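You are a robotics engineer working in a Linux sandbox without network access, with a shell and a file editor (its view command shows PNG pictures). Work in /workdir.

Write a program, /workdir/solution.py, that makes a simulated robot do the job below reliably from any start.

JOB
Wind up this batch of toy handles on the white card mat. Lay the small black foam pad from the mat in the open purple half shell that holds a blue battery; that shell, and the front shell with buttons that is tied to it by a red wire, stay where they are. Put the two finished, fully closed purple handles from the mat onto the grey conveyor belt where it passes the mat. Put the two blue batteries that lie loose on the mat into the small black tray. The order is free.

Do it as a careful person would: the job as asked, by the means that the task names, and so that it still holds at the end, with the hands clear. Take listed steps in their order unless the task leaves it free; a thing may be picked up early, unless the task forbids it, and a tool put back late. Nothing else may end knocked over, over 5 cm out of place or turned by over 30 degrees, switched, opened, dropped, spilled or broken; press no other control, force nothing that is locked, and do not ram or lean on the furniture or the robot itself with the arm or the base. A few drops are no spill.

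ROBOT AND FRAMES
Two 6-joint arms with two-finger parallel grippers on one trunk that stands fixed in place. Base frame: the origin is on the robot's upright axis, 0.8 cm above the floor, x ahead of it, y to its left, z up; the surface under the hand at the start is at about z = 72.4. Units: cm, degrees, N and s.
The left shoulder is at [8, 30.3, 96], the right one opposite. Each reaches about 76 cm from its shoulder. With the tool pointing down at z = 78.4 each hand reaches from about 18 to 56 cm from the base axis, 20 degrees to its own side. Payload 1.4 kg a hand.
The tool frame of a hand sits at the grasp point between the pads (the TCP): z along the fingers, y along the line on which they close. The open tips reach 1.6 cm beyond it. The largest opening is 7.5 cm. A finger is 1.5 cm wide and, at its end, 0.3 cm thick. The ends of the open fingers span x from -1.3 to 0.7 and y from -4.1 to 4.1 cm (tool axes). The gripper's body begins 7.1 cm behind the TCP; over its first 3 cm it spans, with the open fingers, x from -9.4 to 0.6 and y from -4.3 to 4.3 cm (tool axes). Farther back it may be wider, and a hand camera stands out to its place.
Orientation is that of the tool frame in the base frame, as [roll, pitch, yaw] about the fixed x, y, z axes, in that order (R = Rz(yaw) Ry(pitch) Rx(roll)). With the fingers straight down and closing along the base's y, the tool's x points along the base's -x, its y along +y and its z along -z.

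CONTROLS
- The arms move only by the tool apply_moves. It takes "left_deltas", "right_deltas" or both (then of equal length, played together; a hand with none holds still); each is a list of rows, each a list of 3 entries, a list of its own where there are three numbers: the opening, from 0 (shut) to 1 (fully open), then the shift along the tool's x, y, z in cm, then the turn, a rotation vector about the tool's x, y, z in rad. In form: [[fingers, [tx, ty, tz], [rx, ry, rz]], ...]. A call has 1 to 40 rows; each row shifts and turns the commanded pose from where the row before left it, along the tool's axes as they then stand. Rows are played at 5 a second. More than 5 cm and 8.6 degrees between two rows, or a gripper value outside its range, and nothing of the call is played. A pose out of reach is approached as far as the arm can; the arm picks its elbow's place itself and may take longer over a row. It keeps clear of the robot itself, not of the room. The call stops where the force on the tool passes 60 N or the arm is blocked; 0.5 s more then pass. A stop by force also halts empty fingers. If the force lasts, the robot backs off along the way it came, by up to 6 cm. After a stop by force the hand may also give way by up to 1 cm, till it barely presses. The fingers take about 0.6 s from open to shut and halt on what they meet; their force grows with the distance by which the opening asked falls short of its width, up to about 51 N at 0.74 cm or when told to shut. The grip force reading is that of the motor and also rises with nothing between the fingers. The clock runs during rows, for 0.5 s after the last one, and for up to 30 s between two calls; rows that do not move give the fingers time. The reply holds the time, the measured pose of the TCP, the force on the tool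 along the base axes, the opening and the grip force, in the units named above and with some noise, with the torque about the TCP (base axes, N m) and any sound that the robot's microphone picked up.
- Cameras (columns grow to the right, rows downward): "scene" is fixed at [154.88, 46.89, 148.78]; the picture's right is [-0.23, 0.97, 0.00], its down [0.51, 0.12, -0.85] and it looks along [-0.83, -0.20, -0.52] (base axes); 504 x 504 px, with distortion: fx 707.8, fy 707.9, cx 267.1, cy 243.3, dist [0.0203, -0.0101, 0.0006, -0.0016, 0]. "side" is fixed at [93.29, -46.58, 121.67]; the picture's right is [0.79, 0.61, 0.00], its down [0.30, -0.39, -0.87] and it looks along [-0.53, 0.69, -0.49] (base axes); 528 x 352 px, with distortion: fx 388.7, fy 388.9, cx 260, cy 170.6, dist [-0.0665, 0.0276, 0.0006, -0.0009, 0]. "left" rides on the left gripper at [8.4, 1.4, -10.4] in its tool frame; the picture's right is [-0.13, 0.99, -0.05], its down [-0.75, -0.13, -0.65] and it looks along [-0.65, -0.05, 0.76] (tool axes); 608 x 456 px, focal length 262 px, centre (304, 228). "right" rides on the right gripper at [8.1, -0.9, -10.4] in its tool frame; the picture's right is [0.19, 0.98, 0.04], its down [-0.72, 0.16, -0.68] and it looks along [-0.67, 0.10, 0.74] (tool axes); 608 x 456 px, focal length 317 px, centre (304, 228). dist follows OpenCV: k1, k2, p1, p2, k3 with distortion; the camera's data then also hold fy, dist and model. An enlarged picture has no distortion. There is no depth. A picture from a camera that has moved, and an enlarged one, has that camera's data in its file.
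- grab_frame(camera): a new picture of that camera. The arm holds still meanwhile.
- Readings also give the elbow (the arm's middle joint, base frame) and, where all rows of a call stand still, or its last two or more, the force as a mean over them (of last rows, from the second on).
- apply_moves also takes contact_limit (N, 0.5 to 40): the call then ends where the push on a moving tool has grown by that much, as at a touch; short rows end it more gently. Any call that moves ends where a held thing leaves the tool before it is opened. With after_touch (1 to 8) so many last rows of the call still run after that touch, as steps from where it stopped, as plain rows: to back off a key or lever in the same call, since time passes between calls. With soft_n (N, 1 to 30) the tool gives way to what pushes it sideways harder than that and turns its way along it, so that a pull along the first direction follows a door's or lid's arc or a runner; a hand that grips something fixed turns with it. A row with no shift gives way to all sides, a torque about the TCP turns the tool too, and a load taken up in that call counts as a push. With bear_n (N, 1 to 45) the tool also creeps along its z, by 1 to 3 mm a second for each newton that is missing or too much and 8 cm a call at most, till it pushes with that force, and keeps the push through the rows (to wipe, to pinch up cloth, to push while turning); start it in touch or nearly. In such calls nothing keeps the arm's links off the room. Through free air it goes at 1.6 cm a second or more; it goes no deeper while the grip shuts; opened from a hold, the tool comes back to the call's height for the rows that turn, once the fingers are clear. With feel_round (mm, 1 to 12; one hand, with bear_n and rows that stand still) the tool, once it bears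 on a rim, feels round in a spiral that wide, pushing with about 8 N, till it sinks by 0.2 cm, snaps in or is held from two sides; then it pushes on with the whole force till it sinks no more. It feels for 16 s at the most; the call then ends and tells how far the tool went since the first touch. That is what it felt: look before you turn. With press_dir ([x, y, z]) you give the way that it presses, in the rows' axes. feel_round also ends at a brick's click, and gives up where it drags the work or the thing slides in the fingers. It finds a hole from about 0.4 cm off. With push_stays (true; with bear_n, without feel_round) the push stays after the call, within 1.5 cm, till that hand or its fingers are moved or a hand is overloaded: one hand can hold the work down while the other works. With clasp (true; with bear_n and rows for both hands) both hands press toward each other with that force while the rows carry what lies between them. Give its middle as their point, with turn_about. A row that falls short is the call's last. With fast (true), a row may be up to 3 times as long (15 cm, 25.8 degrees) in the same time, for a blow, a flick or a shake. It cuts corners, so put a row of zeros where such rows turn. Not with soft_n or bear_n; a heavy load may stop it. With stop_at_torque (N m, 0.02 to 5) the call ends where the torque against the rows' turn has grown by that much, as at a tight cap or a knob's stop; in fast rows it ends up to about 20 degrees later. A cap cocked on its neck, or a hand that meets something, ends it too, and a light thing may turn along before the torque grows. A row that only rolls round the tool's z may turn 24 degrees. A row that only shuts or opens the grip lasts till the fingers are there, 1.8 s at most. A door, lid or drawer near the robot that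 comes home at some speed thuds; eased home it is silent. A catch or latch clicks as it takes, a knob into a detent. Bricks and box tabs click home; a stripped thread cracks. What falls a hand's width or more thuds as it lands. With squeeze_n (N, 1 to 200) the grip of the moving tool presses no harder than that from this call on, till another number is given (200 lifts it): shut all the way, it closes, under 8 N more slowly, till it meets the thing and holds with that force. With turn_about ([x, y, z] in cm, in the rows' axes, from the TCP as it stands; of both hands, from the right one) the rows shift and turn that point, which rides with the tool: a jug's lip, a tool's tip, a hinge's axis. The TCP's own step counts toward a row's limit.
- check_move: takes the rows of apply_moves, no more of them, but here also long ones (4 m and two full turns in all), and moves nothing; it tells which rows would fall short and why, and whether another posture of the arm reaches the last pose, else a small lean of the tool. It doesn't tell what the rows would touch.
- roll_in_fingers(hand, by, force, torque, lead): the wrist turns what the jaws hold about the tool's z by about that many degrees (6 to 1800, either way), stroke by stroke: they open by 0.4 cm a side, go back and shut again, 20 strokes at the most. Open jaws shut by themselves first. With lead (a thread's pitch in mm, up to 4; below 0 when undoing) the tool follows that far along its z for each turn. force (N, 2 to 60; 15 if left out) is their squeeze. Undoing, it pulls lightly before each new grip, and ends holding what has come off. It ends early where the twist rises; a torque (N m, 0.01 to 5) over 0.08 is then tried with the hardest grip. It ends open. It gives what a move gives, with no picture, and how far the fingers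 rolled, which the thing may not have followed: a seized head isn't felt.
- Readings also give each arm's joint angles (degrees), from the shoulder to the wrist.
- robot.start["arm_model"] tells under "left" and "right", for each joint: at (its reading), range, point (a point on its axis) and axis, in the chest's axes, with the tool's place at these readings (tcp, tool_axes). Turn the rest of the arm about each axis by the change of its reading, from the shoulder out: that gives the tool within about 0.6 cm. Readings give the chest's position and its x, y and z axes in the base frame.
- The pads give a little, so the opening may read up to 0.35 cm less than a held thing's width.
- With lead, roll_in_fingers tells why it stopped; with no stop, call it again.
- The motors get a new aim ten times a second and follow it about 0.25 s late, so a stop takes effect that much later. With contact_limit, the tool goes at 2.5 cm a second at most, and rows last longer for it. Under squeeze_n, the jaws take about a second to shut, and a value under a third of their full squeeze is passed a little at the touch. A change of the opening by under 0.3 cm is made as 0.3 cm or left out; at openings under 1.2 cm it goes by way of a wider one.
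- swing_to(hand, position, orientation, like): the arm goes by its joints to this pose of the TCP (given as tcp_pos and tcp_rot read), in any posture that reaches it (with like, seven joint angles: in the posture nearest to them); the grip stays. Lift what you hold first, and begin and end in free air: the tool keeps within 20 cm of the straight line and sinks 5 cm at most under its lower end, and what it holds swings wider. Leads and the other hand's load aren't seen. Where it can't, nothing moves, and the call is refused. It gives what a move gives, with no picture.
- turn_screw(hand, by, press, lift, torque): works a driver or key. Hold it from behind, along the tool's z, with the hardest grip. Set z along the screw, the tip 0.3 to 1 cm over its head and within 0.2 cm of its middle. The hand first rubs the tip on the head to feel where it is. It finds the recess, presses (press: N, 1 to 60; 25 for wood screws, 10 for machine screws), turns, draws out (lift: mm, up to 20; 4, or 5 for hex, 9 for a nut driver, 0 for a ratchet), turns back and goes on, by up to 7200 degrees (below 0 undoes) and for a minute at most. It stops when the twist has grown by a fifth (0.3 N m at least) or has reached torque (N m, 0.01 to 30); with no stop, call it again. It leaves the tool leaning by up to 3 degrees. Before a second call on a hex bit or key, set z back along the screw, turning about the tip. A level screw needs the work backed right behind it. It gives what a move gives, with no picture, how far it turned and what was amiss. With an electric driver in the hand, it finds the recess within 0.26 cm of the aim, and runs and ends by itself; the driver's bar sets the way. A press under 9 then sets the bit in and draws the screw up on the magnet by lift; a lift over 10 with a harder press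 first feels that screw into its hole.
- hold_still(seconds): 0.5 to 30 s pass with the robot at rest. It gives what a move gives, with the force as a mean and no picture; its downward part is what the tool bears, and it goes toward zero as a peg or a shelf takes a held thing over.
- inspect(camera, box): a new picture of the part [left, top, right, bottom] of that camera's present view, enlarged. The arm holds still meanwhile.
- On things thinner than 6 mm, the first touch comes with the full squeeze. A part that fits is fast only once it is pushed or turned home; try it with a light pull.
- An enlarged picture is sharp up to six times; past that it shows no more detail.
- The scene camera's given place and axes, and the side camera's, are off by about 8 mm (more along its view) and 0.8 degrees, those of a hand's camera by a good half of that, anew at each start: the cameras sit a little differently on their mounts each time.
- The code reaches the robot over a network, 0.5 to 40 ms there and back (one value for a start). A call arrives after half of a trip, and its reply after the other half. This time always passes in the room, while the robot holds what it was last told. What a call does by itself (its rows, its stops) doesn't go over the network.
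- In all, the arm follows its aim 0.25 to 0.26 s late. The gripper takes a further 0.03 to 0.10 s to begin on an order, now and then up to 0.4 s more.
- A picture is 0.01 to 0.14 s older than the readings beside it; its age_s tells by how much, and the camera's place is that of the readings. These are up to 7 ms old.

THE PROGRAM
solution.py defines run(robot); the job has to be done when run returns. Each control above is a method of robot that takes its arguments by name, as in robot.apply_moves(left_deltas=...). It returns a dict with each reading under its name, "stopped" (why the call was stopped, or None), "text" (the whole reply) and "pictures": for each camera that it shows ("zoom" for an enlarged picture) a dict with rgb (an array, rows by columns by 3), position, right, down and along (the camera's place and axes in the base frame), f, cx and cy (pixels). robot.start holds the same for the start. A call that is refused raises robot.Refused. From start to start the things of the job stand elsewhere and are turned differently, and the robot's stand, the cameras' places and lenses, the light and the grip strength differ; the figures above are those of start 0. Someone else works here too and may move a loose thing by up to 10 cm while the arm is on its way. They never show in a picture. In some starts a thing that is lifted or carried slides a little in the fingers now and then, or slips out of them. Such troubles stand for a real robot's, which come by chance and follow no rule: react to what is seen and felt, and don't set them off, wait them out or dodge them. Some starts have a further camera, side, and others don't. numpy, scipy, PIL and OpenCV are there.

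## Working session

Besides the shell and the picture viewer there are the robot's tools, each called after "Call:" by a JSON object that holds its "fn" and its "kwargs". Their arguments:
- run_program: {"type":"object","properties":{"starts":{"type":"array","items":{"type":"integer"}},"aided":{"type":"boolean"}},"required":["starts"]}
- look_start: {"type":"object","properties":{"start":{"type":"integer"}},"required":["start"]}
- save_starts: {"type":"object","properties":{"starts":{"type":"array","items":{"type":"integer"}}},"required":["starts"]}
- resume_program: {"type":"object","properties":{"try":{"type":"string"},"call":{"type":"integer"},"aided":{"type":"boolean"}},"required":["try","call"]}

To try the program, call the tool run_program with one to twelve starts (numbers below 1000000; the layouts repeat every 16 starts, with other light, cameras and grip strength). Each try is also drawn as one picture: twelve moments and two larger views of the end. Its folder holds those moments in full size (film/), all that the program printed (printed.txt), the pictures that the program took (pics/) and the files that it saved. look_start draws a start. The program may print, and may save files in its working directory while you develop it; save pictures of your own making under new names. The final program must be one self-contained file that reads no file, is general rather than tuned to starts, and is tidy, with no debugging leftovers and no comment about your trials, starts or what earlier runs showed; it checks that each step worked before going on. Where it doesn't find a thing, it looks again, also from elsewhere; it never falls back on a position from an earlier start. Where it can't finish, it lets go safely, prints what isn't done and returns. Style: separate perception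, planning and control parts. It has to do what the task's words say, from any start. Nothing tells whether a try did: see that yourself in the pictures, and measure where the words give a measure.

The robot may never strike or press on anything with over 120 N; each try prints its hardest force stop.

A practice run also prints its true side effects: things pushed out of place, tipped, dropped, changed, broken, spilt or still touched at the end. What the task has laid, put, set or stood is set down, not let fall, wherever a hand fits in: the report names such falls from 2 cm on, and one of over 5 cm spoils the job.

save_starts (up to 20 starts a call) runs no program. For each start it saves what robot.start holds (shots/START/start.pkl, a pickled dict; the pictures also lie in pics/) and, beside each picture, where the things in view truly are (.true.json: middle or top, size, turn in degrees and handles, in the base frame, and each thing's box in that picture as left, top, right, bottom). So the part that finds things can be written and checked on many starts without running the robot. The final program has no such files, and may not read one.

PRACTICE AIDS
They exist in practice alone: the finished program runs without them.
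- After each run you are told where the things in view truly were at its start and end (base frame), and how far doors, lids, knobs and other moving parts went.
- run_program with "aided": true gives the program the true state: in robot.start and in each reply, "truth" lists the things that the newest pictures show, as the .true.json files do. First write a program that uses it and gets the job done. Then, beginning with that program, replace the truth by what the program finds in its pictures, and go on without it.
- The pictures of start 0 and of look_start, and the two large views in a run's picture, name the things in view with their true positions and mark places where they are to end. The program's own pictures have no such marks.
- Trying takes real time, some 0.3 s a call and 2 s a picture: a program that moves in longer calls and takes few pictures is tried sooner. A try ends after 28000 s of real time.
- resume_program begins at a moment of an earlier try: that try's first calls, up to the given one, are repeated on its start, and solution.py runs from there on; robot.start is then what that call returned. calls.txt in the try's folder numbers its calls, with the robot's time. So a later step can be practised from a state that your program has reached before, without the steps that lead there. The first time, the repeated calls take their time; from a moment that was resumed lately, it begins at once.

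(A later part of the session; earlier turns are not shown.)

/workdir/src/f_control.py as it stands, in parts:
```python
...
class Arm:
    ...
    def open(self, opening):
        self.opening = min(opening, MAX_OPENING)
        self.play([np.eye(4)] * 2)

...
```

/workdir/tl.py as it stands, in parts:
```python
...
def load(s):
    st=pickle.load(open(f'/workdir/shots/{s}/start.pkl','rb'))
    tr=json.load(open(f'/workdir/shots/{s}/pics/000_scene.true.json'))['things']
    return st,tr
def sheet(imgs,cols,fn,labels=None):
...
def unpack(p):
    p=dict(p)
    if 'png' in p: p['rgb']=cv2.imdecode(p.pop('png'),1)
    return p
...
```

```bash
cd /workdir && cat src/f_control.py src/g_job.py src/z_dev.py
```

```text
# ======================================================================================
# Control
# ======================================================================================

class Setback(Exception):
    """A step didn't go as planned; the bench has to be looked over anew."""


class Arm:
    """One arm with its gripper and camera.  It takes true poses, and allows for what lies
    between the truth and the readings (slack) and between the readings and the command (lag)."""

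    def __init__(self, robot, side):
        self.robot, self.side, self.readings = robot, side, robot.start
        self.kinematics = Kinematics(robot.start["arm_model"][side],
                                     np.array(robot.start["chest position"]))
        camera = View.of(robot.start["pictures"][side])
        self.eye = Eye(self.kinematics, np.linalg.inv(self.read_pose) @ camera.pose)
        self.picture_size = camera.size
        self.command, self.opening = self.read_pose, MAX_OPENING
        self.slack, self.lag = np.zeros(6), np.zeros(6)

    def reading(self, name):
        return self.readings[f"{self.side}_{name}"]

    @property
    def read_pose(self):
        axes = Rotation.from_euler("xyz", self.reading("tcp_rot"), degrees=True).as_matrix()
        return make_pose(axes, self.reading("tcp_pos"))

    @property
    def joints(self):
        return self.kinematics.inverse(self.read_pose)[0]

    @property
    def pose(self):
        return nudged(self.kinematics.forward(self.joints + self.eye.offsets), self.slack)

    def command_for(self, pose):
        joints = self.kinematics.inverse(nudged(pose, -self.slack), self.eye.offsets)[0]
        return nudged(self.kinematics.forward(joints), self.lag)

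    def play(self, steps, **options):
        """Send steps of the commanded pose.  Tells why the robot stopped early, if it did."""
        rows = [[self.opening / MAX_OPENING, step[:3, 3].tolist(), turn_vector(step[:3, :3]).tolist()]
                for step in steps]
        self.readings = self.robot.apply_moves(**{f"{self.side}_deltas": rows}, **options)
        return self.readings["stopped"]

    def follow(self, path, pace, **options):
        """Go through true poses by at most pace cm a row.  Tells whether the end was reached."""
        poses = paced([self.command] + [self.command_for(pose) for pose in path], pace)
        for first in range(0, len(poses) - 1, 40):
            part = poses[first:first + 41]
            stopped = self.play(np.linalg.inv(part[:-1]) @ part[1:], **options)
            self.command = part[-1]
            if stopped:
                fine = paced(part, 0.05)
                misses = [difference(nudged(self.read_pose, self.lag), pose) for pose in fine]
                self.command = fine[np.linalg.norm(misses * np.repeat([1, 10], 3), axis=1).argmin()]
                return False
        return True

    def move(self, path, pace):
        """Follow a path through free air, and note how far the arm ends from its command."""
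        if not self.follow(path, pace):
            raise Setback(f"the {self.side} arm was stopped: {self.readings['stopped']}")
        most = np.repeat([1.5, 6 * DEG], 3)
        self.lag = np.clip(difference(self.read_pose, self.command), -most, most)

    def settle(self, pose, tolerance):
        """Take out what is left of the way to a pose near by."""
        for _ in range(3):
            if np.linalg.norm(difference(self.pose, pose)[:3]) < tolerance:
                return
            self.move([pose], 0.6)

    def lower(self, pose):
        """Go to a pose, feeling for a touch.  Tells how far above it the hand has stayed."""
        for _ in range(4):
            before = self.pose[2, 3]
            if self.follow([pose], 0.4, contact_limit=7) or before - self.pose[2, 3] < 0.15:
                break
        return self.pose[2, 3] - pose[2, 3]

    def rise(self, height):
        self.follow([shifted(self.pose, height * UP)], 1.5)

    def open(self, opening):
        self.opening = min(opening, MAX_OPENING)
        self.play([np.eye(4)] * 2)

    def shut(self, squeeze):
        self.opening = 0.0
        self.play([np.eye(4)] * 4, squeeze_n=squeeze)

    def picture(self, box=None):
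        box = [0, 0, *self.picture_size] if box is None else box
        return enlarged(self.robot, self.side, box)


def enlarged(robot, camera, box):
    return View.of(robot.inspect(camera=camera, box=[int(edge) for edge in box])["pictures"]["zoom"])


def paced(path, pace):
    """Poses along a path, at most pace cm and 7 degrees apart and closer at its ends."""
    changes = np.array([difference(start, end) for start, end in zip(path, path[1:])])
    efforts = np.maximum(np.linalg.norm(changes[:, :3], axis=1) / pace,
                         np.linalg.norm(changes[:, 3:], axis=1) / min(7 * DEG, 4 * DEG * pace))
    marks = np.r_[0, np.cumsum(efforts + 1e-6)]
    strides = np.r_[0, 0.5, np.ones(int(marks[-1])), 0.5]
    places = np.interp(np.cumsum(strides) * marks[-1] / strides.sum(), marks, np.arange(len(path)))
    legs = np.minimum(places.astype(int), len(path) - 2)
    return np.array([nudged(path[leg], (place - leg) * changes[leg]) for leg, place in zip(legs, places)])


# ======================================================================================
# The job
# ======================================================================================

WANTED = {BATTERY: 2, HANDLE: 2, PAD: 1}
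REST_AZIMUTH = {"left": 35 * DEG, "right": -35 * DEG}
# Places to look at, as shares of the mat's length, with the wrist's roll in degrees.
LEFT_LOOKS = [(0.18, 0), (0.16, 55), (-0.05, -10)]
RIGHT_LOOKS = [(-0.25, -65), (-0.32, 0), (-0.45, 65)]


def folded(azimuth):
    """The joints of an arm that is drawn in."""
    return np.array([azimuth, -5 * DEG, 90 * DEG, 80 * DEG, 0, 0])


class Job:
    def __init__(self, robot):
        self.robot = robot
        self.arms = {side: Arm(robot, side) for side in ("left", "right")}
        self.planner = Planner({side: arm.eye for side, arm in self.arms.items()})
        self.shoulder_z = self.arms["left"].kinematics.base[2]
        self.bench = self.layout = self.active = None
        self.sides = []
        self.failures = dict.fromkeys(WANTED, 0)

    # ---------------------------------------------------------------- getting about

    def travel(self, arm, pose):
        """Take an empty hand to a pose, with the other arm out of the way."""
        if self.active not in (None, arm):
            self.rest()
        self.active = arm
        floor = self.bench.z + TRAVEL_HEIGHT if self.sides else self.shoulder_z + 1
        arm.lag = np.zeros(6)
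        arm.move(self.planner.travel(arm.side, arm.pose, pose, floor), 3.0)

    def rest(self):
        if self.active is not None:
            self.travel(self.active, self.active.kinematics.forward(folded(REST_AZIMUTH[self.active.side])))
            self.active = None

    # ---------------------------------------------------------------- looking

    def overview(self):
        height, width = self.robot.start["pictures"]["scene"]["rgb"].shape[:2]
        return enlarged(self.robot, "scene", [0, 0, width, height])

    def scene_views(self, camera, mat):
        """The scene camera's whole view and a sharper one of the mat, with the arms aside."""
        zone = Box(mat.at(-0.15 * mat.length, -0.1 * mat.width), mat.yaw, 1.35 * mat.length, 1.3 * mat.width)
        pixels = camera.project(Raster(zone, 0.5).points().reshape(-1, 3))

        def hidden(arm, azimuth):
            return sample(arm_mask(camera, arm.kinematics, folded(azimuth)), pixels).mean()

        gain, side, azimuth = max(
            (hidden(arm, REST_AZIMUTH[side]) - hidden(arm, share * REST_AZIMUTH[side]),
             side, share * REST_AZIMUTH[side])
            for side, arm in self.arms.items() for share in (-1.3, -0.6, 0.0))
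        self.rest()
        if gain > 0.03:
            self.travel(self.arms[side], self.arms[side].kinematics.forward(folded(azimuth)))
        tiles = [enlarged(self.robot, "scene", box) for box in tiling(pixels, camera.size)]
        views = [self.overview(), stitched(tiles)]
        for view, arm in product(views, self.arms.values()):
            view.pose = camera.pose
            view.usable *= ~arm_mask(view, arm.kinematics, arm.joints)
        return views

    def sight(self, arm):
        """A picture from the hand, which also tells where the hand truly is."""
        sighting = Sighting(arm.eye, arm.picture(), arm.reading("width"))
        if arm.side in self.sides:
            self.bench.locate(sighting)
            arm.slack = difference(arm.kinematics.forward(sighting.joints + arm.eye.offsets), sighting.tool)
        return sighting

    def close_up(self, arm, sighting, thing):
        """An enlarged picture of a thing, from where a sighting has just been made."""
        size = arm.picture_size // 2
        corner = np.clip(sighting.view.project(thing.centre) - size / 2, 0, arm.picture_size - size).astype(int)
        view = replace(arm.picture([*corner, *corner + size]), pose=sighting.view.pose)
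        view.usable *= ~gripper_mask(view, arm.eye.mount, sighting.opening)
        return view

    def nearest_arm(self, place):
        return min((self.arms[side] for side in self.sides or self.arms),
                   key=lambda arm: np.linalg.norm(arm.kinematics.base - place))

    def look_at(self, arm, place, height, roll):
        pose = self.planner.look(arm.side, place, height, roll)
        if pose is None:
            return []
        arm.opening = MAX_OPENING
        self.travel(arm, pose)
        return [self.sight(arm)]

    def look_round(self, variant):
        """Hand pictures of the whole mat; each variant takes them from other places."""
        mat, right = self.bench.mat, self.arms["right"]
        rounds = [(self.nearest_arm(mat.at(0.2 * mat.length)), LEFT_LOOKS),
                  (self.nearest_arm(mat.at(-0.7 * mat.length)), RIGHT_LOOKS)]
        shift, twist = 0.15 * mat.width * np.sin(2.0 * variant), 25 * np.sin(2.7 * variant)
        return [sighting for arm, looks in rounds for share, roll in looks
                for sighting in self.look_at(arm, mat.at(share * mat.length, shift), 15, (roll + twist) * DEG)]

    def find_bench(self):
        """Find the mat with the scene camera, and its height with a first look from a hand."""
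        for azimuth in (1.0, -0.6, 0.2):
            for arm in self.arms.values():
                self.active = None
                self.travel(arm, arm.kinematics.forward(folded(azimuth * REST_AZIMUTH[arm.side])))
            camera = self.overview()
            found = find_mat(camera, self.shoulder_z - 17)
            if found is not None:
                break
        else:
            raise Setback("the mat wasn't found")
        for self.active in self.arms.values():
            self.rest()
        self.bench = Bench(*self.scene_views(camera, found[0]), *found)
        mat = self.bench.mat
        for along, across, roll in ((0.1, 0.1, 0), (0.2, -0.2, 40), (-0.15, 0.3, -40), (0.4, 0.2, 60)):
            place = mat.at(along * mat.length, across * mat.width)
            for sighting in self.look_at(self.nearest_arm(place), place, 21, roll * DEG):
                if self.bench.locate(sighting, rough=True) and len(sighting.rays) >= 20:
                    return self.bench.adjust([sighting])
        raise Setback("the height of the mat wasn't found")

    def set_up(self):
        for arm in self.arms.values():
            arm.rise(max(self.shoulder_z + 3 - arm.pose[2, 3], 0))
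        self.find_bench()
        sightings = self.look_round(0)
        self.bench.calibrate(sightings)
        sightings = [sighting for sighting in sightings if len(sighting.rays)]
        self.sides = [side for side, arm in self.arms.items()
                      if any(sighting.eye is arm.eye for sighting in sightings)]
        views = [self.bench.overview, self.bench.closeup] + [sighting.view for sighting in sightings]
        self.layout = Finder(self.bench, views).layout()

    def survey(self, variant):
        views = [sighting.view for sighting in self.look_round(variant)]
        views += self.scene_views(self.bench.overview, self.bench.mat)
        self.layout = Finder(self.bench, views).layout()

    def track(self, arm, thing, others):
        """Where a new picture from the hand shows a thing, if that is about where it was."""
        sighting = self.sight(arm)
        views = [self.close_up(arm, sighting, thing) if thing.kind is PAD else sighting.view]
        found = Finder(self.bench, views).tracked(thing, others)
        if found is None:
            raise Setback(f"the {thing.kind.name} isn't where it was expected")
        return found

    # ---------------------------------------------------------------- moving things

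    @staticmethod
    def holds(arm, thing):
        least = 0.25 if thing.kind is PAD else 0.6
        return arm.opening == 0 and least < arm.reading("width") / waist(thing) < 1.35

    def take(self, arm, transfer):
        stop, others = transfer.take, self.layout.without(transfer.take.thing).things
        self.layout = replace(self.layout, things=others)
        arm.opening = MAX_OPENING
        self.travel(arm, stop.tool(HOVER_HEIGHT))
        stop.thing = self.track(arm, stop.thing, others)
        arm.open(transfer.opening)
        above = stop.thing.height + 0.4
        arm.move([stop.tool(HOVER_HEIGHT), stop.tool(above)], 0.8)
        stop.thing = self.track(arm, stop.thing, others)
        arm.settle(stop.tool(above), 0.2)
        if arm.lower(stop.tool()) > 0.45 * stop.thing.height:
            arm.follow([stop.tool(HOVER_HEIGHT)], 1.0)
            raise Setback(f"the fingers met something on the way to the {stop.thing.kind.name}")
        arm.shut(HANDLING[stop.thing.kind].squeeze)
        if not self.holds(arm, stop.thing):
            arm.open(transfer.opening)
            arm.follow([stop.tool(HOVER_HEIGHT)], 1.0)
            raise Setback(f"the fingers missed the {stop.thing.kind.name}")

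    def bring(self, arm, transfer, path):
        """Carry the thing along its path, and aim it by a fresh look at its goal."""
        stop = transfer.leave
        arm.move(path[:1], 0.8)
        arm.move(path[1:], 2.0)
        holder = holder_for(self.layout, stop.thing.kind)
        if holder is None:
            self.sight(arm)
        else:
            held = stop.thing.put(arm.pose @ np.linalg.inv(stop.grip))
            found = self.track(arm, holder, self.layout.without(holder).things + [held])
            stop.thing = stop.thing.put(found.pose @ np.linalg.inv(holder.pose) @ stop.thing.pose)
            self.layout.things[self.layout.things.index(holder)] = found
        above = shifted(stop.tool(), 2.0 * UP)
        arm.move([above], 0.8)
        self.sight(arm)
        arm.settle(above, 0.4 if holder is None else 0.15)
        if not self.holds(arm, stop.thing):
            raise Setback(f"the {stop.thing.kind.name} slipped out")

    def set_down(self, arm, stop):
        arm.lower(stop.tool())
        arm.open(release_width(stop.thing))
        arm.follow([stop.tool(HOVER_HEIGHT)], 0.8)

    def transfer(self, thing, follower):
        """Move one thing to its goal and see that it lies there."""
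        transfer = self.planner.transfer(self.layout, thing, follower, self.sides)
        if transfer is None:
            raise Setback(f"no way was found to move the {thing.kind.name}")
        arm, path = self.arms[transfer.side], self.planner.carry(self.layout, transfer)
        self.take(arm, transfer)
        try:
            self.bring(arm, transfer, path)
        except Setback:
            if self.holds(arm, thing):
                nearest = np.linalg.norm((path - arm.pose)[:, :3, 3], axis=1).argmin()
                arm.follow(path[nearest::-1], 2.0)
                self.set_down(arm, transfer.take)
            raise
        self.set_down(arm, transfer.leave)
        arm.open(MAX_OPENING)
        result = self.track(arm, transfer.leave.thing, self.layout.things)
        self.layout.things.append(result)
        if not is_done(self.layout, result):
            raise Setback(f"the {thing.kind.name} didn't stay at its goal")

    # ---------------------------------------------------------------- the whole job

    def missing(self, kind):
        """How many things of a kind are not yet seen at their goal."""
        things = self.layout.all(kind) if self.layout else []
        return max(WANTED[kind] - sum(is_done(self.layout, thing) for thing in things), 0)

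    def waiting(self, kind):
        """The things of a kind that can be moved now, those nearest to the belt first."""
        layout = self.layout
        if (layout.belt if kind is HANDLE else holder_for(layout, kind)) is None:
            return []
        loose = sorted((thing for thing in layout.all(kind) if not is_done(layout, thing)),
                       key=lambda thing: max(layout.mat.distance(thing.centre), 0))
        return sorted(loose[:self.missing(kind)], key=lambda thing: layout.mat.local(thing.centre)[1])

    def work(self):
        self.set_up()
        fruitless = 0
        for variant in range(1, 16):
            kinds = sorted((kind for kind in WANTED if self.waiting(kind) and self.failures[kind] < 7),
                           key=lambda kind: self.failures[kind] // 2)
            fruitless += not kinds
            if fruitless > 2 or not any(map(self.missing, WANTED)):
                return
            try:
                for kind in kinds:
                    things = self.waiting(kind)
                    for thing, follower in zip(things, things[1:] + [None]):
                        self.transfer(thing, follower)
            except Setback as setback:
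                print(f"Looking again: {setback}.")
                self.failures[kind] += 1
            self.survey(variant)


def run(robot):
    job = Job(robot)
    try:
        job.work()
        job.rest()
    except (Setback, robot.Refused) as trouble:
        print(f"Giving up: {trouble}.")
    for kind in WANTED:
        if job.missing(kind):
            print(f"Not done: {job.missing(kind)} x {kind.name} not seen at its goal.")


import pickle, time, traceback
np.set_printoptions(precision=2, suppress=True, linewidth=200)
_F = None
def DBG(*a):
    if _F: print(*a, file=_F, flush=True)
def _pack(r):
    r = dict(r); P = {}
    for c, p in (r.get('pictures') or {}).items():
        p = dict(p); p['png'] = cv2.imencode('.png', p.pop('rgb'))[1]; P[c] = p
    r['pictures'] = P
    return r
class _Rec:
    def __init__(self, robot):
        self.r, self.start, self.Refused = robot, robot.start, robot.Refused
        self.f = open('calls.pkl', 'wb'); pickle.dump(_pack(robot.start), self.f); self.n = 0
    def __getattr__(self, name):
        def call(**k):
            r = getattr(self.r, name)(**k); self.n += 1
            pickle.dump((name, k, _pack(r)), self.f); self.f.flush()
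            return r
        return call
def _wrap(cls, name, fn):
    old = getattr(cls, name)
    def new(self, *a, **k):
        r = old(self, *a, **k); fn(self, r, *a, **k); return r
    setattr(cls, name, new)
def _show(P, tr, L, *a):
    if tr is None: return DBG('PLAN none')
    g=tr.take.grip;a,a2=[np.arctan2(x.way_out[1],1)/DEG for x in(tr.take,tr.leave)];b=np.arcsin(g[2,0]/np.cos(a*DEG))/DEG;r=tr.leave.thing;H=holder_for(L,r.kind) or L.belt
    m=P.joints(tr.side,np.array([tr.take.tool(),tr.leave.tool()]))[1].min()/DEG;l=H.local(r.centre)
    if r.kind is HANDLE: l[1]=H.width/2-l[1]
    DBG(f"PLAN {r.kind.name} {tr.side} a{a:.0f}>{a2:.0f} b{b:.0f} open{tr.opening:.1f} m{m:.0f} @{l[0]:.1f},{l[1]:.1f},{wrapped(r.yaw-H.yaw,np.pi)/DEG:.0f} c{tr.cost:.1f} lift{(P.carry(L,tr)[0]-tr.take.tool())[2,3]:.1f}", tr.take.thing.centre, r.centre)
def _play(s, r, steps, **k):
    t = s.readings['text']; snd = [l for l in t.split('\n') if 'sound' in l.lower() or 'heard' in l.lower()]
    if r or snd: DBG(f'  #{s.robot.n} STOP' if r else f'  #{s.robot.n}', r, snd)
_wrap(Planner, 'transfer', _show)
_wrap(Arm, 'play', _play)
_wrap(Arm, 'follow', lambda s, r, path, pace, **k: DBG(f'  #{s.robot.n} {s.side[0]} p{pace}', path[-1][:3, 3], 'err', difference(path[-1], s.pose) / np.repeat([1, DEG], 3), 'F', s.reading('contact_force'), 'w', s.reading('width')))
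_wrap(Arm, 'shut', lambda s, r, q: DBG(f'  #{s.robot.n} shut w', s.reading('width'), s.reading('gripper_force'), s.pose[:3, 3]))
_wrap(Arm, 'open', lambda s, r, q: DBG(f'  #{s.robot.n} open', round(q, 2), s.reading('width')))
_wrap(Job, 'sight', lambda s, r, arm: DBG(f'  #{s.robot.n} sight', len(r.rays), 'slack', arm.slack / np.repeat([1, DEG], 3)))
_wrap(Bench, 'adjust', lambda s, r, S: DBG('adjust', s.mat.centre, round(s.mat.width, 1), [len(x.rays) for x in S]))
_wrap(Finder, 'layout', lambda s, L: DBG('LAYOUT', ' '.join(f"{t.kind.name[:2]}{L.mat.local(t.centre)[:2].round(1).tolist()}{'*' if t.kind in WANTED and is_done(L, t) else ''}" for t in L.things), L.belt and L.mat.local(L.belt.at(0, L.belt.width / 2))))
_run = run
def run(robot):
    global _F
    _F = open('dbg.txt', 'w'); t = time.process_time()
    try: _run(_Rec(robot))
    except Exception: print(traceback.format_exc()[-900:])
    DBG('cpu', round(time.process_time() - t))
```

```bash
cd /workdir && cat tl.py; ls runs/008_start0; grep 'track pad' runs/008_start0/dbg.txt
```

```text
import pickle, json, numpy as np, cv2, glob, os
def load(s):
    st=pickle.load(open(f'/workdir/shots/{s}/start.pkl','rb'))
    tr=json.load(open(f'/workdir/shots/{s}/pics/000_scene.true.json'))['things']
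    return st,tr
def sheet(imgs,cols,fn,labels=None):
    h=max(i.shape[0] for i in imgs); w=max(i.shape[1] for i in imgs)
    rows=(len(imgs)+cols-1)//cols
    S=np.zeros((rows*h,cols*w,3),np.uint8)
    for k,i in enumerate(imgs):
        i=np.ascontiguousarray(i)
        if labels: cv2.putText(i,str(labels[k]),(4,16),0,0.6,(255,255,0),2)
        S[k//cols*h:k//cols*h+i.shape[0],k%cols*w:k%cols*w+i.shape[1]]=i
    cv2.imwrite(fn,S[...,::-1])
def alltruth(s):
    T=[]
    for k in range(s%16,64,16):
      for f in glob.glob(f'/workdir/shots/{k}/pics/*.true.json'):
        for t in json.load(open(f))['things']:
            t.pop('box',None)
            p=np.array(t.get('centre',t.get('top')))
            if not any(u['name']==t['name'] and ('top' in u)==('top' in t) and np.linalg.norm(np.array(u.get('centre',u.get('top')))-p)<1.5 for u in T): T.append(t)
    return T
def get(T,name,top=False): return [t for t in T if t['name'].startswith(name) and ('top' in t)==top and 'button' not in t['name']]
def unpack(p):
    p=dict(p)
    if 'png' in p: p['rgb']=cv2.imdecode(p.pop('png'),1)
    return p
def loadlog(d):
    st,L=pickle.load(open(d+'/log.pkl','rb'))
    st['pictures']={c:unpack(p) for c,p in st['pictures'].items()}
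    for l in L: l['pic']=unpack(l['pic'])
    return st,L
def truemat(s):
    T=alltruth(s);b=get(T,'conveyor',1)[0];k=b['size'][0]/56.3;a=np.radians(b['yaw']+90);n=np.array([np.cos(a),np.sin(a),0]);t=np.array([-n[1],n[0],0])
    m=get(T,'card mat',1)
    return (np.array(m[0]['top']) if m else np.array(b['top'])+k*(4.08*t-30.56*n+[0,0,.25])),a+np.radians(92),k
np.set_printoptions(precision=2,suppress=True,linewidth=200)
def drawbox(I,raster,b,col=(255,0,0)):
    P=raster.pixels(b.at(np.array([-1,1,1,-1])*b.length/2,np.array([-1,-1,1,1])*b.width/2))
    cv2.polylines(I,[(P*16).round().astype(np.int32)],True,col,1,cv2.LINE_AA,4)
def u8(x): return np.ascontiguousarray(np.clip(x,0,255).astype(np.uint8))
from scipy.spatial.transform import Rotation
def tool(S,h):
    P=np.eye(4);P[:3,:3]=Rotation.from_euler('xyz',S[h+'_tcp_rot'],degrees=True).as_matrix();P[:3,3]=S[h+'_tcp_pos'];return P
def loadcal(s,G):
    c=pickle.load(open(f'/workdir/view/cal{s}.pkl','rb'))
    def up(v): return None if v is None else G['View'](v[0].astype(np.float32),v[1],v[2],np.float32(v[3]))
    mat=G['Box'](**c['mat']);tm,ty,k=truemat(s)
    def tf(p): return np.array(p)-tm+mat.centre
    return mat,c['white'],up(c['overview']),[up(v) for v in c['tiles']],[(t,h,up(v),up(z)) for t,h,v,z in c['S']],tf,k
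def runtruth(s):
    fn=f'/workdir/view/truth{s}.pkl'
    if os.path.exists(fn): return pickle.load(open(fn,'rb'))
    T=alltruth(s)
    for d in glob.glob(f'/workdir/runs/00[45]_start{s}'):
      for l in pickle.load(open(d+'/log.pkl','rb'))[1]:
        for t in l['truth']:
            p=np.array(t.get('centre',t.get('top')))
            if not any(u['name']==t['name'] and ('top' in u)==('top' in t) and np.linalg.norm(np.array(u.get('centre',u.get('top')))-p)<1.5 for u in T): T.append(t)
    pickle.dump(T,open(fn,'wb'));return T
calls.pkl
calls.txt
dbg.txt
film
film.png
pics
printed.txt
solution.py
track pad 0.84 [-0.07 -0.12  0.  ]
track pad 0.0 [-0.26  0.63  0.  ]
track pad 0.84 [-0.05 -0.04  0.  ]
track pad 0.0 [-0.26  0.63  0.  ]
track pad 0.83 [ 0.04 -0.01  0.  ]
track pad 0.0 [-0.26  0.63  0.  ]
track pad 0.84 [-0.01 -0.04  0.  ]
track pad 0.0 [-0.25  0.63  0.  ]
track pad 0.82 [-0.03  0.04  0.  ]
track pad 0.0 [-0.29  0.61  0.  ]
track pad 0.83 [-0.01  0.02  0.  ]
track pad 0.0 [-0.24  0.63  0.  ]
track pad 0.85 [-0.1  -0.06  0.  ]
track pad 0.0 [-0.26  0.63  0.  ]
```

```bash
cd /workdir && head -150 runs/008_start0/dbg.txt | cut -c1-190; ls runs/008_start0/pics | head -5; ls runs/008_start0/pics | wc -l
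```

```text
  #1 l p1.5 [32.8  35.27 99.01] err [-0.06  0.1  -0.36 -0.09  0.6  -0.  ] F [3.4, -0.8, -1.0] w 7.5
  #2 r p1.5 [27.18  0.38 99.01] err [ 0.  -0.1 -0.1  0.1  0.   0.1] F [-2.9, -3.6, -2.8] w 7.5
  #3 l p3.0 [ 26.94  44.65 106.08] err [ 0.   -0.06 -0.42 -0.27  0.91 -0.52] F [0.8, -0.2, -1.6] w 7.5
  #4 r p3.0 [ 26.94 -44.66 106.08] err [ 0.01  0.08  0.08  0.17  0.25 -0.2 ] F [3.5, -0.4, 3.8] w 7.5
  #6 l p3.0 [ 26.94  44.65 106.08] err [ 0.01 -0.06 -0.32 -0.18  0.6  -0.35] F [0.8, -0.2, -0.8] w 7.5
  #7 r p3.0 [ 26.94 -44.66 106.08] err [ 0.02  0.08  0.05  0.06  0.08 -0.2 ] F [3.5, -1.5, 3.0] w 7.5
  #15 l p3.0 [ 44.57  35.02 100.01] err [-0.06  0.23  0.29  0.05 -0.4   0.49] F [-7.7, -0.7, -3.4] w 7.5
  #16 sight 0 slack [0. 0. 0. 0. 0. 0.]
adjust [38.26 29.78 71.17] 32.1 [48]
  #17 l p3.0 [37.13 38.54 86.17] err [ 0.1  -0.05  0.5   0.33 -0.58 -0.14] F [-0.8, -0.6, 2.6] w 7.5
  #18 sight 0 slack [0. 0. 0. 0. 0. 0.]
  #19 l p3.0 [37.26 37.57 86.17] err [ 0.22  0.09  0.46  0.22 -0.69  0.22] F [-0.3, 1.1, 1.6] w 7.5
  #20 sight 0 slack [0. 0. 0. 0. 0. 0.]
  #21 l p3.0 [38.58 27.35 86.17] err [ 0.18  0.2   0.51 -0.12 -0.63 -0.05] F [0.6, 0.2, 1.4] w 7.5
  #22 sight 0 slack [0. 0. 0. 0. 0. 0.]
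  #23 l p3.0 [ 26.94  44.65 106.08] err [ 0.17  0.14  0.04 -0.04  0.28 -0.06] F [2.5, 0.5, 1.1] w 7.5
  #24 r p3.0 [36.44 12.85 86.17] err [-0.13 -0.02  0.42  0.22  0.05 -0.26] F [-2.6, -3.4, -0.4] w 7.5
  #25 sight 0 slack [0. 0. 0. 0. 0. 0.]
  #26 r p3.0 [36.68  9.59 86.17] err [-0.15 -0.01  0.49 -0.18 -0.11  0.23] F [-7.1, -8.9, -0.1] w 7.5
  #27 sight 0 slack [0. 0. 0. 0. 0. 0.]
  #28 r p3.0 [39.86  6.57 86.17] err [ 0.01 -0.1   0.49  0.15 -0.6   0.24] F [-6.8, -9.0, -2.1] w 7.5
  #29 sight 0 slack [0. 0. 0. 0. 0. 0.]
adjust [37.69 29.78 71.29] 32.2 [108, 97, 99, 67, 63, 19]
adjust [37.69 29.81 71.3 ] 32.2 [108, 98, 102, 66, 66, 19]
LAYOUT ha[-13.5, -12.2] ha[-12.2, 12.9] fr[-6.7, 0.3] op[-2.6, -0.0] ba[-16.6, 3.6] ba[-17.9, -1.9] ba[-2.4, -1.6] tr[-31.2, 13.0] fo[9.0, -4.2] [ -0.   -16.11  -0.2 ]
PLAN battery left a0>0 b-8 open2.9 m34 @2.6,0.0,-36 c3.0 lift3.0 [41.83 12.25 71.3 ] [28.84 -0.22 71.4 ]
  #30 r p3.0 [ 26.94 -44.66 106.08] err [ 0.01  0.12 -0.15  0.15  0.18  0.03] F [3.8, 0.0, 2.9] w 7.5
  #31 l p3.0 [41.73 12.37 78.09] err [ 0.43  0.18  0.56 -0.03 -0.66  0.82] F [-0.3, -0.7, 2.7] w 7.5
  #32 sight 21 slack [-0.07  0.2   0.03  0.41 -0.02  0.11]
track battery 0.93 1.0 [-0.06 -0.01  0.  ] 0
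  #33 open 2.95 2.93
  #34 l p0.8 [41.77 12.34 74.74] err [-0.01 -0.13  0.05 -0.   -0.2  -0.36] F [0.0, 0.0, 2.3] w 2.93
  #35 sight 21 slack [ 0.09  0.2  -0.    0.46 -0.09  0.1 ]
track battery 0.92 1.0 [ 0.03 -0.02  0.  ] 0
  #36 l p0.6 [41.77 12.37 74.74] err [-0.22  0.01 -0.22 -0.09  0.39 -0.23] F [-5.7, 3.2, 2.7] w 2.93
  #37 l p0.6 [41.77 12.37 74.74] err [-0.12 -0.08 -0.21 -0.12  0.11 -0.1 ] F [0.3, -0.1, 0.0] w 2.93
  #38 l p0.6 [41.77 12.37 74.74] err [-0.22  0.02 -0.18  0.26  0.27 -0.19] F [-5.8, 3.0, 0.8] w 2.93
  #39 l p0.4 [41.77 12.37 73.09] err [0.07 0.02 0.4  0.08 0.01 0.03] F [-2.5, 1.3, 3.0] w 2.93
  #40 shut w 1.21 15.4 [41.98 12.3  73.44]
  #41 l p0.8 [41.73 12.37 76.09] err [-0.36  0.23 -0.8   0.51  1.09  0.01] F [-0.5, 0.6, -2.6] w 1.21
  #42 l p2.0 [28.95 -0.09 76.09] err [ 0.53  0.12  0.42  0.05 -0.9   0.83] F [2.0, -2.6, -2.4] w 1.21
  #43 sight 0 slack [ 0. -0.  0. -0.  0. -0.]
track tray 0.95 0.64 [-0.44 -0.02  0.  ] -1
  #44 l p0.8 [28.98 -0.53 75.19] err [ 0.01  0.    0.68 -0.41 -0.27  0.03] F [-1.9, 3.8, 1.2] w 1.21
  #45 sight 0 slack [ 0.  0.  0.  0.  0. -0.]
  #46 l p0.6 [28.98 -0.53 75.19] err [-0.09 -0.08 -0.05 -0.09 -0.02 -0.54] F [-2.0, 3.9, 1.1] w 1.21
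  #47 l p0.4 [28.98 -0.53 73.19] err [ 0.02 -0.25  0.76 -0.22 -0.17 -0.41] F [-2.1, 2.7, 6.0] w 1.21
  #48 open 1.75 1.72
  #49 l p0.8 [28.98 -0.53 78.19] err [-0.12  0.12 -0.96  0.69  0.62 -0.29] F [0.2, 1.3, -2.5] w 1.72
  #50 open 7.5 7.48
  #51 sight 0 slack [-0.  0.  0.  0.  0. -0.]
track battery 1.0 1.0 [0.04 0.45 0.  ] -3
PLAN battery left a0>0 b-8 open2.9 m31 @-2.1,-0.0,0 c1.3 lift3.0 [36.15 12.89 71.3 ] [28.63 -5.29 71.4 ]
  #52 l p3.0 [36.05 13.02 78.09] err [ 0.11 -0.32  0.41 -0.35 -0.36 -0.52] F [0.0, 0.0, 3.2] w 7.48
  #53 sight 30 slack [-0.07  0.07 -0.13  0.42 -0.12 -0.26]
track battery 0.93 1.0 [-0.03 -0.    0.  ] 0
  #54 open 2.95 2.97
  #55 l p0.8 [36.07 13.   74.74] err [ 0.09  0.25  0.02  0.04 -0.14  0.38] F [0.1, -0.3, 2.4] w 2.97
  #56 sight 28 slack [ 0.06  0.05 -0.17  0.53 -0.13 -0.23]
track battery 0.92 1.0 [-0.03 -0.02  0.  ] 0
  #57 l p0.6 [36.1  12.99 74.74] err [ 0.09  0.12 -0.08  0.29 -0.15  0.21] F [-1.1, 1.3, 1.4] w 2.97
  #58 l p0.4 [36.1  12.99 73.09] err [ 0.01  0.04  0.09  0.23 -0.07  0.19] F [-0.4, 0.9, 2.4] w 2.97
  #59 shut w 1.25 15.1 [36.16 13.01 73.14]
  #60 l p0.8 [36.05 13.02 76.09] err [-0.57  0.4  -0.91  0.87  1.21 -0.08] F [1.2, 0.0, -2.8] w 1.25
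  #61 l p2.0 [28.64 -5.12 76.09] err [ 0.42 -0.29  0.81 -1.08 -0.97  0.67] F [-2.8, 4.6, 0.1] w 1.25
  #62 sight 0 slack [ 0. -0.  0. -0.  0.  0.]
track tray 0.92 0.74 [-0.07 -0.05  0.  ] 0
  #63 l p0.8 [28.69 -5.19 75.19] err [-0.07 -0.08  0.17  0.05  0.28 -0.18] F [-1.6, 4.0, 0.6] w 1.25
  #64 sight 0 slack [ 0.  0. -0. -0.  0.  0.]
  #65 l p0.6 [28.69 -5.19 75.19] err [ 0.06 -0.28  0.18 -0.28 -0.19 -0.3 ] F [2.6, -2.0, 1.1] w 1.25
  #66 l p0.6 [28.69 -5.19 75.19] err [-0.04  0.01 -0.13  0.04  0.09 -0.25] F [1.0, -0.4, 0.6] w 1.25
  #67 l p0.4 [28.69 -5.19 73.19] err [ 0.03 -0.1   0.37 -0.27 -0.1  -0.12] F [-0.2, 0.2, 2.4] w 1.25
  #68 open 1.75 1.76
  #69 l p0.8 [28.69 -5.19 78.19] err [-0.35  0.62 -1.35  1.07  0.72 -0.17] F [-0.4, 0.0, -2.2] w 1.76
  #70 open 7.5 7.48
  #71 sight 0 slack [ 0.  0. -0. -0.  0.  0.]
track battery 1.01 1.0 [-0.41  0.07  0.  ] -4
PLAN handle left a-8>-8 b0 open4.8 m9 @13.8,6.7,-0 c1.2 lift2.5 [51.45 17.94 71.3 ] [59.12 46.18 71.1 ]
  #72 l p3.0 [50.66 17.96 78.46] err [ 0.11 -0.07  0.68 -0.65 -0.55  0.29] F [-4.1, 0.9, 1.9] w 7.48
  #73 sight 31 slack [-0.06 -0.12  0.24  0.3  -0.1  -0.05]
track handle 0.99 1.0 [-0.13  0.02  0.  ] 1
  #74 open 4.8 4.77
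  #75 l p0.8 [50.84 18.08 77.3 ] err [-0.38 -0.03 -0.32  0.58  0.83 -0.47] F [-5.4, 1.9, 0.4] w 4.77
  #76 sight 32 slack [-0.01 -0.18  0.15  0.24 -0.24 -0.19]
track handle 0.99 1.0 [ 0.2  -0.01  0.  ] 0
  #77 l p0.6 [50.83 17.88 77.3 ] err [ 0.03  0.14 -0.26  0.31  0.19 -0.08] F [-2.7, 0.8, -0.2] w 4.77
  #78 l p0.6 [50.83 17.88 77.3 ] err [ 0.16  0.05 -0.19  0.21 -0.12  0.13] F [-3.5, 1.2, -0.8] w 4.77
  #79 l p0.6 [50.83 17.88 77.3 ] err [ 0.15  0.01 -0.18  0.01 -0.01  0.03] F [4.2, -1.1, -0.8] w 4.77
  #80 STOP stopped in row 10 (left hand): the force on the tool changed by as much as was asked; the commanded pose now lies on the row's line, as far along as the tool got []
  #80 l p0.4 [51.37 17.88 73.46] err [-0.07 -0.08  1.39 -0.2  -0.51  0.05] F [1.6, -1.7, -1.1] w 4.77
  #81 STOP stopped in row 5 (left hand): the force on the tool changed by as much as was asked; the commanded pose now lies on the row's line, as far along as the tool got []
  #81 l p0.4 [51.37 17.88 73.46] err [-0.29 -0.07  0.84 -0.19 -0.11  0.04] F [-2.9, 2.5, 0.1] w 4.77
  #82 STOP stopped in row 4 (left hand): the force on the tool changed by as much as was asked; the commanded pose now lies on the row's line, as far along as the tool got []
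  #82 l p0.4 [51.37 17.88 73.46] err [-0.2  -0.05  0.91 -0.19 -0.31  0.04] F [-2.0, 1.1, 0.7] w 4.77
  #83 shut w 3.17 30.1 [51.22 17.78 74.42]
  #84 l p0.8 [51.36 17.95 75.96] err [-0.73  0.14 -1.23  0.43  1.29  0.35] F [-2.3, -0.1, -2.6] w 3.17
  #85 l p2.0 [59.03 46.17 75.96] err [ 0.71 -0.33  1.36 -0.63 -1.88 -0.06] F [-15.4, -3.8, -0.5] w 3.17
  #86 sight 30 slack [ 0.19 -0.5   0.13 -0.29  0.14 -0.01]
  #87 l p0.8 [59.03 46.17 75.26] err [ 0.01 -0.18  0.08 -0.74  0.14 -0.21] F [-11.1, -3.7, 0.7] w 3.17
  #88 sight 24 slack [ 0.35 -0.38  0.25 -0.47 -0.14  0.17]
  #89 STOP stopped in row 2 (left hand): the force on the tool changed by as much as was asked; the commanded pose now lies on the row's line, as far along as the tool got []
  #89 l p0.4 [59.03 46.17 73.26] err [ 0.11 -0.16  2.17 -0.95  0.16 -0.14] F [-13.6, -2.4, 0.6] w 3.17
  #90 open 4.0 3.96
  #91 l p0.8 [58.33 46.11 78.26] err [-0.04  0.03 -0.88 -0.18  0.64  0.02] F [7.5, 1.7, -1.4] w 3.96
  #92 open 7.5 7.48
  #93 sight 18 slack [ 0.19 -0.33  0.07 -0.53  0.    0.06]
track handle 0.99 1.0 [-0.03  0.16  0.  ] 0
PLAN handle left a8>8 b-8 open4.9 m8 @-5.9,6.8,0 c1.2 lift3.0 [26.39 16.07 71.3 ] [60.94 26.55 71.1 ]
  #94 l p3.0 [25.59 16.08 78.5 ] err [ 0.47  0.01  0.08 -0.25 -0.18  0.05] F [1.4, 1.1, 2.7] w 7.48
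  #95 sight 26 slack [ 0.14  0.35 -0.49  0.56 -0.21  0.04]
track handle 0.96 1.0 [ 0.12 -0.02  0.  ] 1
  #96 open 4.87 4.86
  #97 l p0.8 [25.75 16.21 77.43] err [-0.16 -0.03  0.15  0.2  -0.42 -0.09] F [0.7, 0.3, 1.9] w 4.86
  #98 sight 22 slack [ 0.13  0.39 -0.44  0.55 -0.13  0.05]
track handle 0.97 0.98 [ 0.11 -0.01  0.  ] 0
  #99 l p0.6 [25.74 16.32 77.43] err [-0.15 -0.   -0.08  0.14  0.06  0.06] F [-1.8, 0.3, 1.6] w 4.86
  #100 l p0.4 [26.29 16.38 73.5 ] err [-0.02  0.03  0.08  0.21  0.1   0.25] F [-1.5, 0.2, 1.5] w 4.86
  #101 shut w 3.15 34.0 [26.19 16.44 73.46]
  #102 l p0.8 [26.29 16.15 76.5 ] err [-0.38  0.41 -0.6   0.73  1.06  0.25] F [0.7, 0.3, -2.6] w 3.15
  #103 l p2.0 [60.84 26.63 76.5 ] err [-0.06 -0.44  0.31 -0.55  0.1  -0.22] F [-14.5, 1.4, -0.1] w 3.15
  #104 sight 19 slack [-0.22 -0.31  0.18 -0.02  0.03 -0.13]
  #105 l p0.8 [60.84 26.63 75.3 ] err [ 0.23 -0.1   0.37 -0.48 -0.48  0.19] F [-14.1, -0.6, -0.5] w 3.15
  #106 sight 16 slack [-0.16 -0.42  0.3  -0.2   0.11 -0.12]
  #107 l p0.6 [60.84 26.63 75.3 ] err [ 0.21 -0.04  0.14 -0.17 -0.27  0.17] F [1.0, -0.8, 0.6] w 3.15
  #108 STOP stopped in row 4 (left hand): the force on the tool changed by as much as was asked; the commanded pose now lies on the row's line, as far along as the tool got []
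  #108 l p0.4 [60.84 26.63 73.3 ] err [-0.07 -0.12  1.49 -0.2   0.22  0.09] F [-3.9, -0.2, -0.7] w 3.15
  #109 STOP stopped in row 4 (left hand): the force on the tool changed by as much as was asked; the commanded pose now lies on the row's line, as far along as the tool got []
  #109 l p0.4 [60.84 26.63 73.3 ] err [ 0.13 -0.15  1.25 -0.26 -0.38  0.09] F [4.3, -1.4, -0.5] w 3.15
  #110 STOP stopped in row 2 (left hand): the force on the tool changed by as much as was asked; the commanded pose now lies on the row's line, as far along as the tool got []
  #110 l p0.4 [60.84 26.63 73.3 ] err [-0.01 -0.13  1.21 -0.18 -0.08  0.04] F [-2.5, -0.1, 0.0] w 3.15
  #111 open 4.07 4.14
  #112 l p0.8 [60.14 26.57 78.3 ] err [-0.16 -0.09 -0.89 -0.03  0.63 -0.07] F [11.9, -0.6, -2.4] w 4.14
  #113 open 7.5 7.5
  #114 sight 24 slack [-0.12 -0.12  0.17  0.02  0.08  0.04]
track handle 0.98 0.99 [ 0.03 -0.09  0.  ] 0
PLAN foam pad left a-0>-0 b0 open3.0 m27 @-4.4,0.0,0 c1.8 lift4.0 [40.75 39.26 71.3 ] [33.75 26.13 72.26]
  #115 l p3.0 [40.75 39.26 78.2 ] err [ 0.52 -0.34  0.79 -0.24 -1.   -0.26] F [-2.6, -1.5, 3.2] w 7.5
  #116 sight 83 slack [ 0.48 -0.09 -0.03 -0.26 -0.27 -0.24]
track pad 0.84 [-0.07 -0.12  0.  ]
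  #118 open 3.03 2.99
  #119 l p0.8 [40.89 39.23 74.57] err [-0.03 -0.03 -0.12 -0.11  0.01  0.62] F [-0.5, -0.4, 1.5] w 2.99
  #120 sight 71 slack [ 0.63 -0.1  -0.14 -0.35 -0.21 -0.11]
track pad 0.0 [-0.26  0.63  0.  ]
  #122 l p3.0 [32.22 38.06 86.3 ] err [ 0.22 -0.16  0.11 -0.39 -0.26  0.78] F [7.6, 2.5, -0.3] w 7.5
  #123 sight 113 slack [ 0.04  0.06 -0.3  -0.17  0.16  0.35]
  #124 l p3.0 [32.34 37.08 86.3 ] err [ 0.04 -0.19  0.06 -0.48  0.19  0.72] F [0.3, 0.1, -1.1] w 7.5
  #125 sight 107 slack [ 0.01  0.15 -0.23  0.07 -0.1   0.34]
  #126 l p3.0 [33.64 26.81 86.3 ] err [ 0.13 -0.12  0.2  -0.57 -0.31  0.41] F [-4.1, 1.7, -0.5] w 7.5
  #127 sight 127 slack [-0.05  0.19 -0.15  0.23 -0.1   0.04]
  #128 l p3.0 [ 26.94  44.65 106.08] err [ 0.16 -0.24 -0.34 -0.63  0.16 -0.1 ] F [0.2, -1.1, -3.2] w 7.5
000_left.json
000_left.png
000_right.json
000_right.png
000_scene.json
404
```

```bash
cd /workdir && cat >> tl.py <<'EOF'
def calls(d):
    f=open(d+'/calls.pkl','rb');L=[('start',{},pickle.load(f))]
    while True:
        try: L.append(pickle.load(f))
        except EOFError: return L
def pic(L,n,cam='zoom'): return unpack(L[n][2]['pictures'][cam])
EOF
cat > sh.py <<'EOF'
import sys; from tl import *
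d=glob.glob(f'runs/{sys.argv[1]}*')[0];L=calls(d);ns=[int(a) for a in sys.argv[2:]]
I=[pic(L,n)['rgb'] for n in ns];print([i.shape for i in I])
w=640 if len(I)<=4 else 426
sheet([cv2.resize(i,(w,w*i.shape[0]//i.shape[1]),interpolation=cv2.INTER_AREA) for i in I],2 if len(I)<=4 else 3,'view/s.png',ns)
EOF
python sh.py 008 116 117 120 121
```

```text
[(456, 608, 3), (456, 608, 3), (456, 608, 3), (456, 608, 3)]
```

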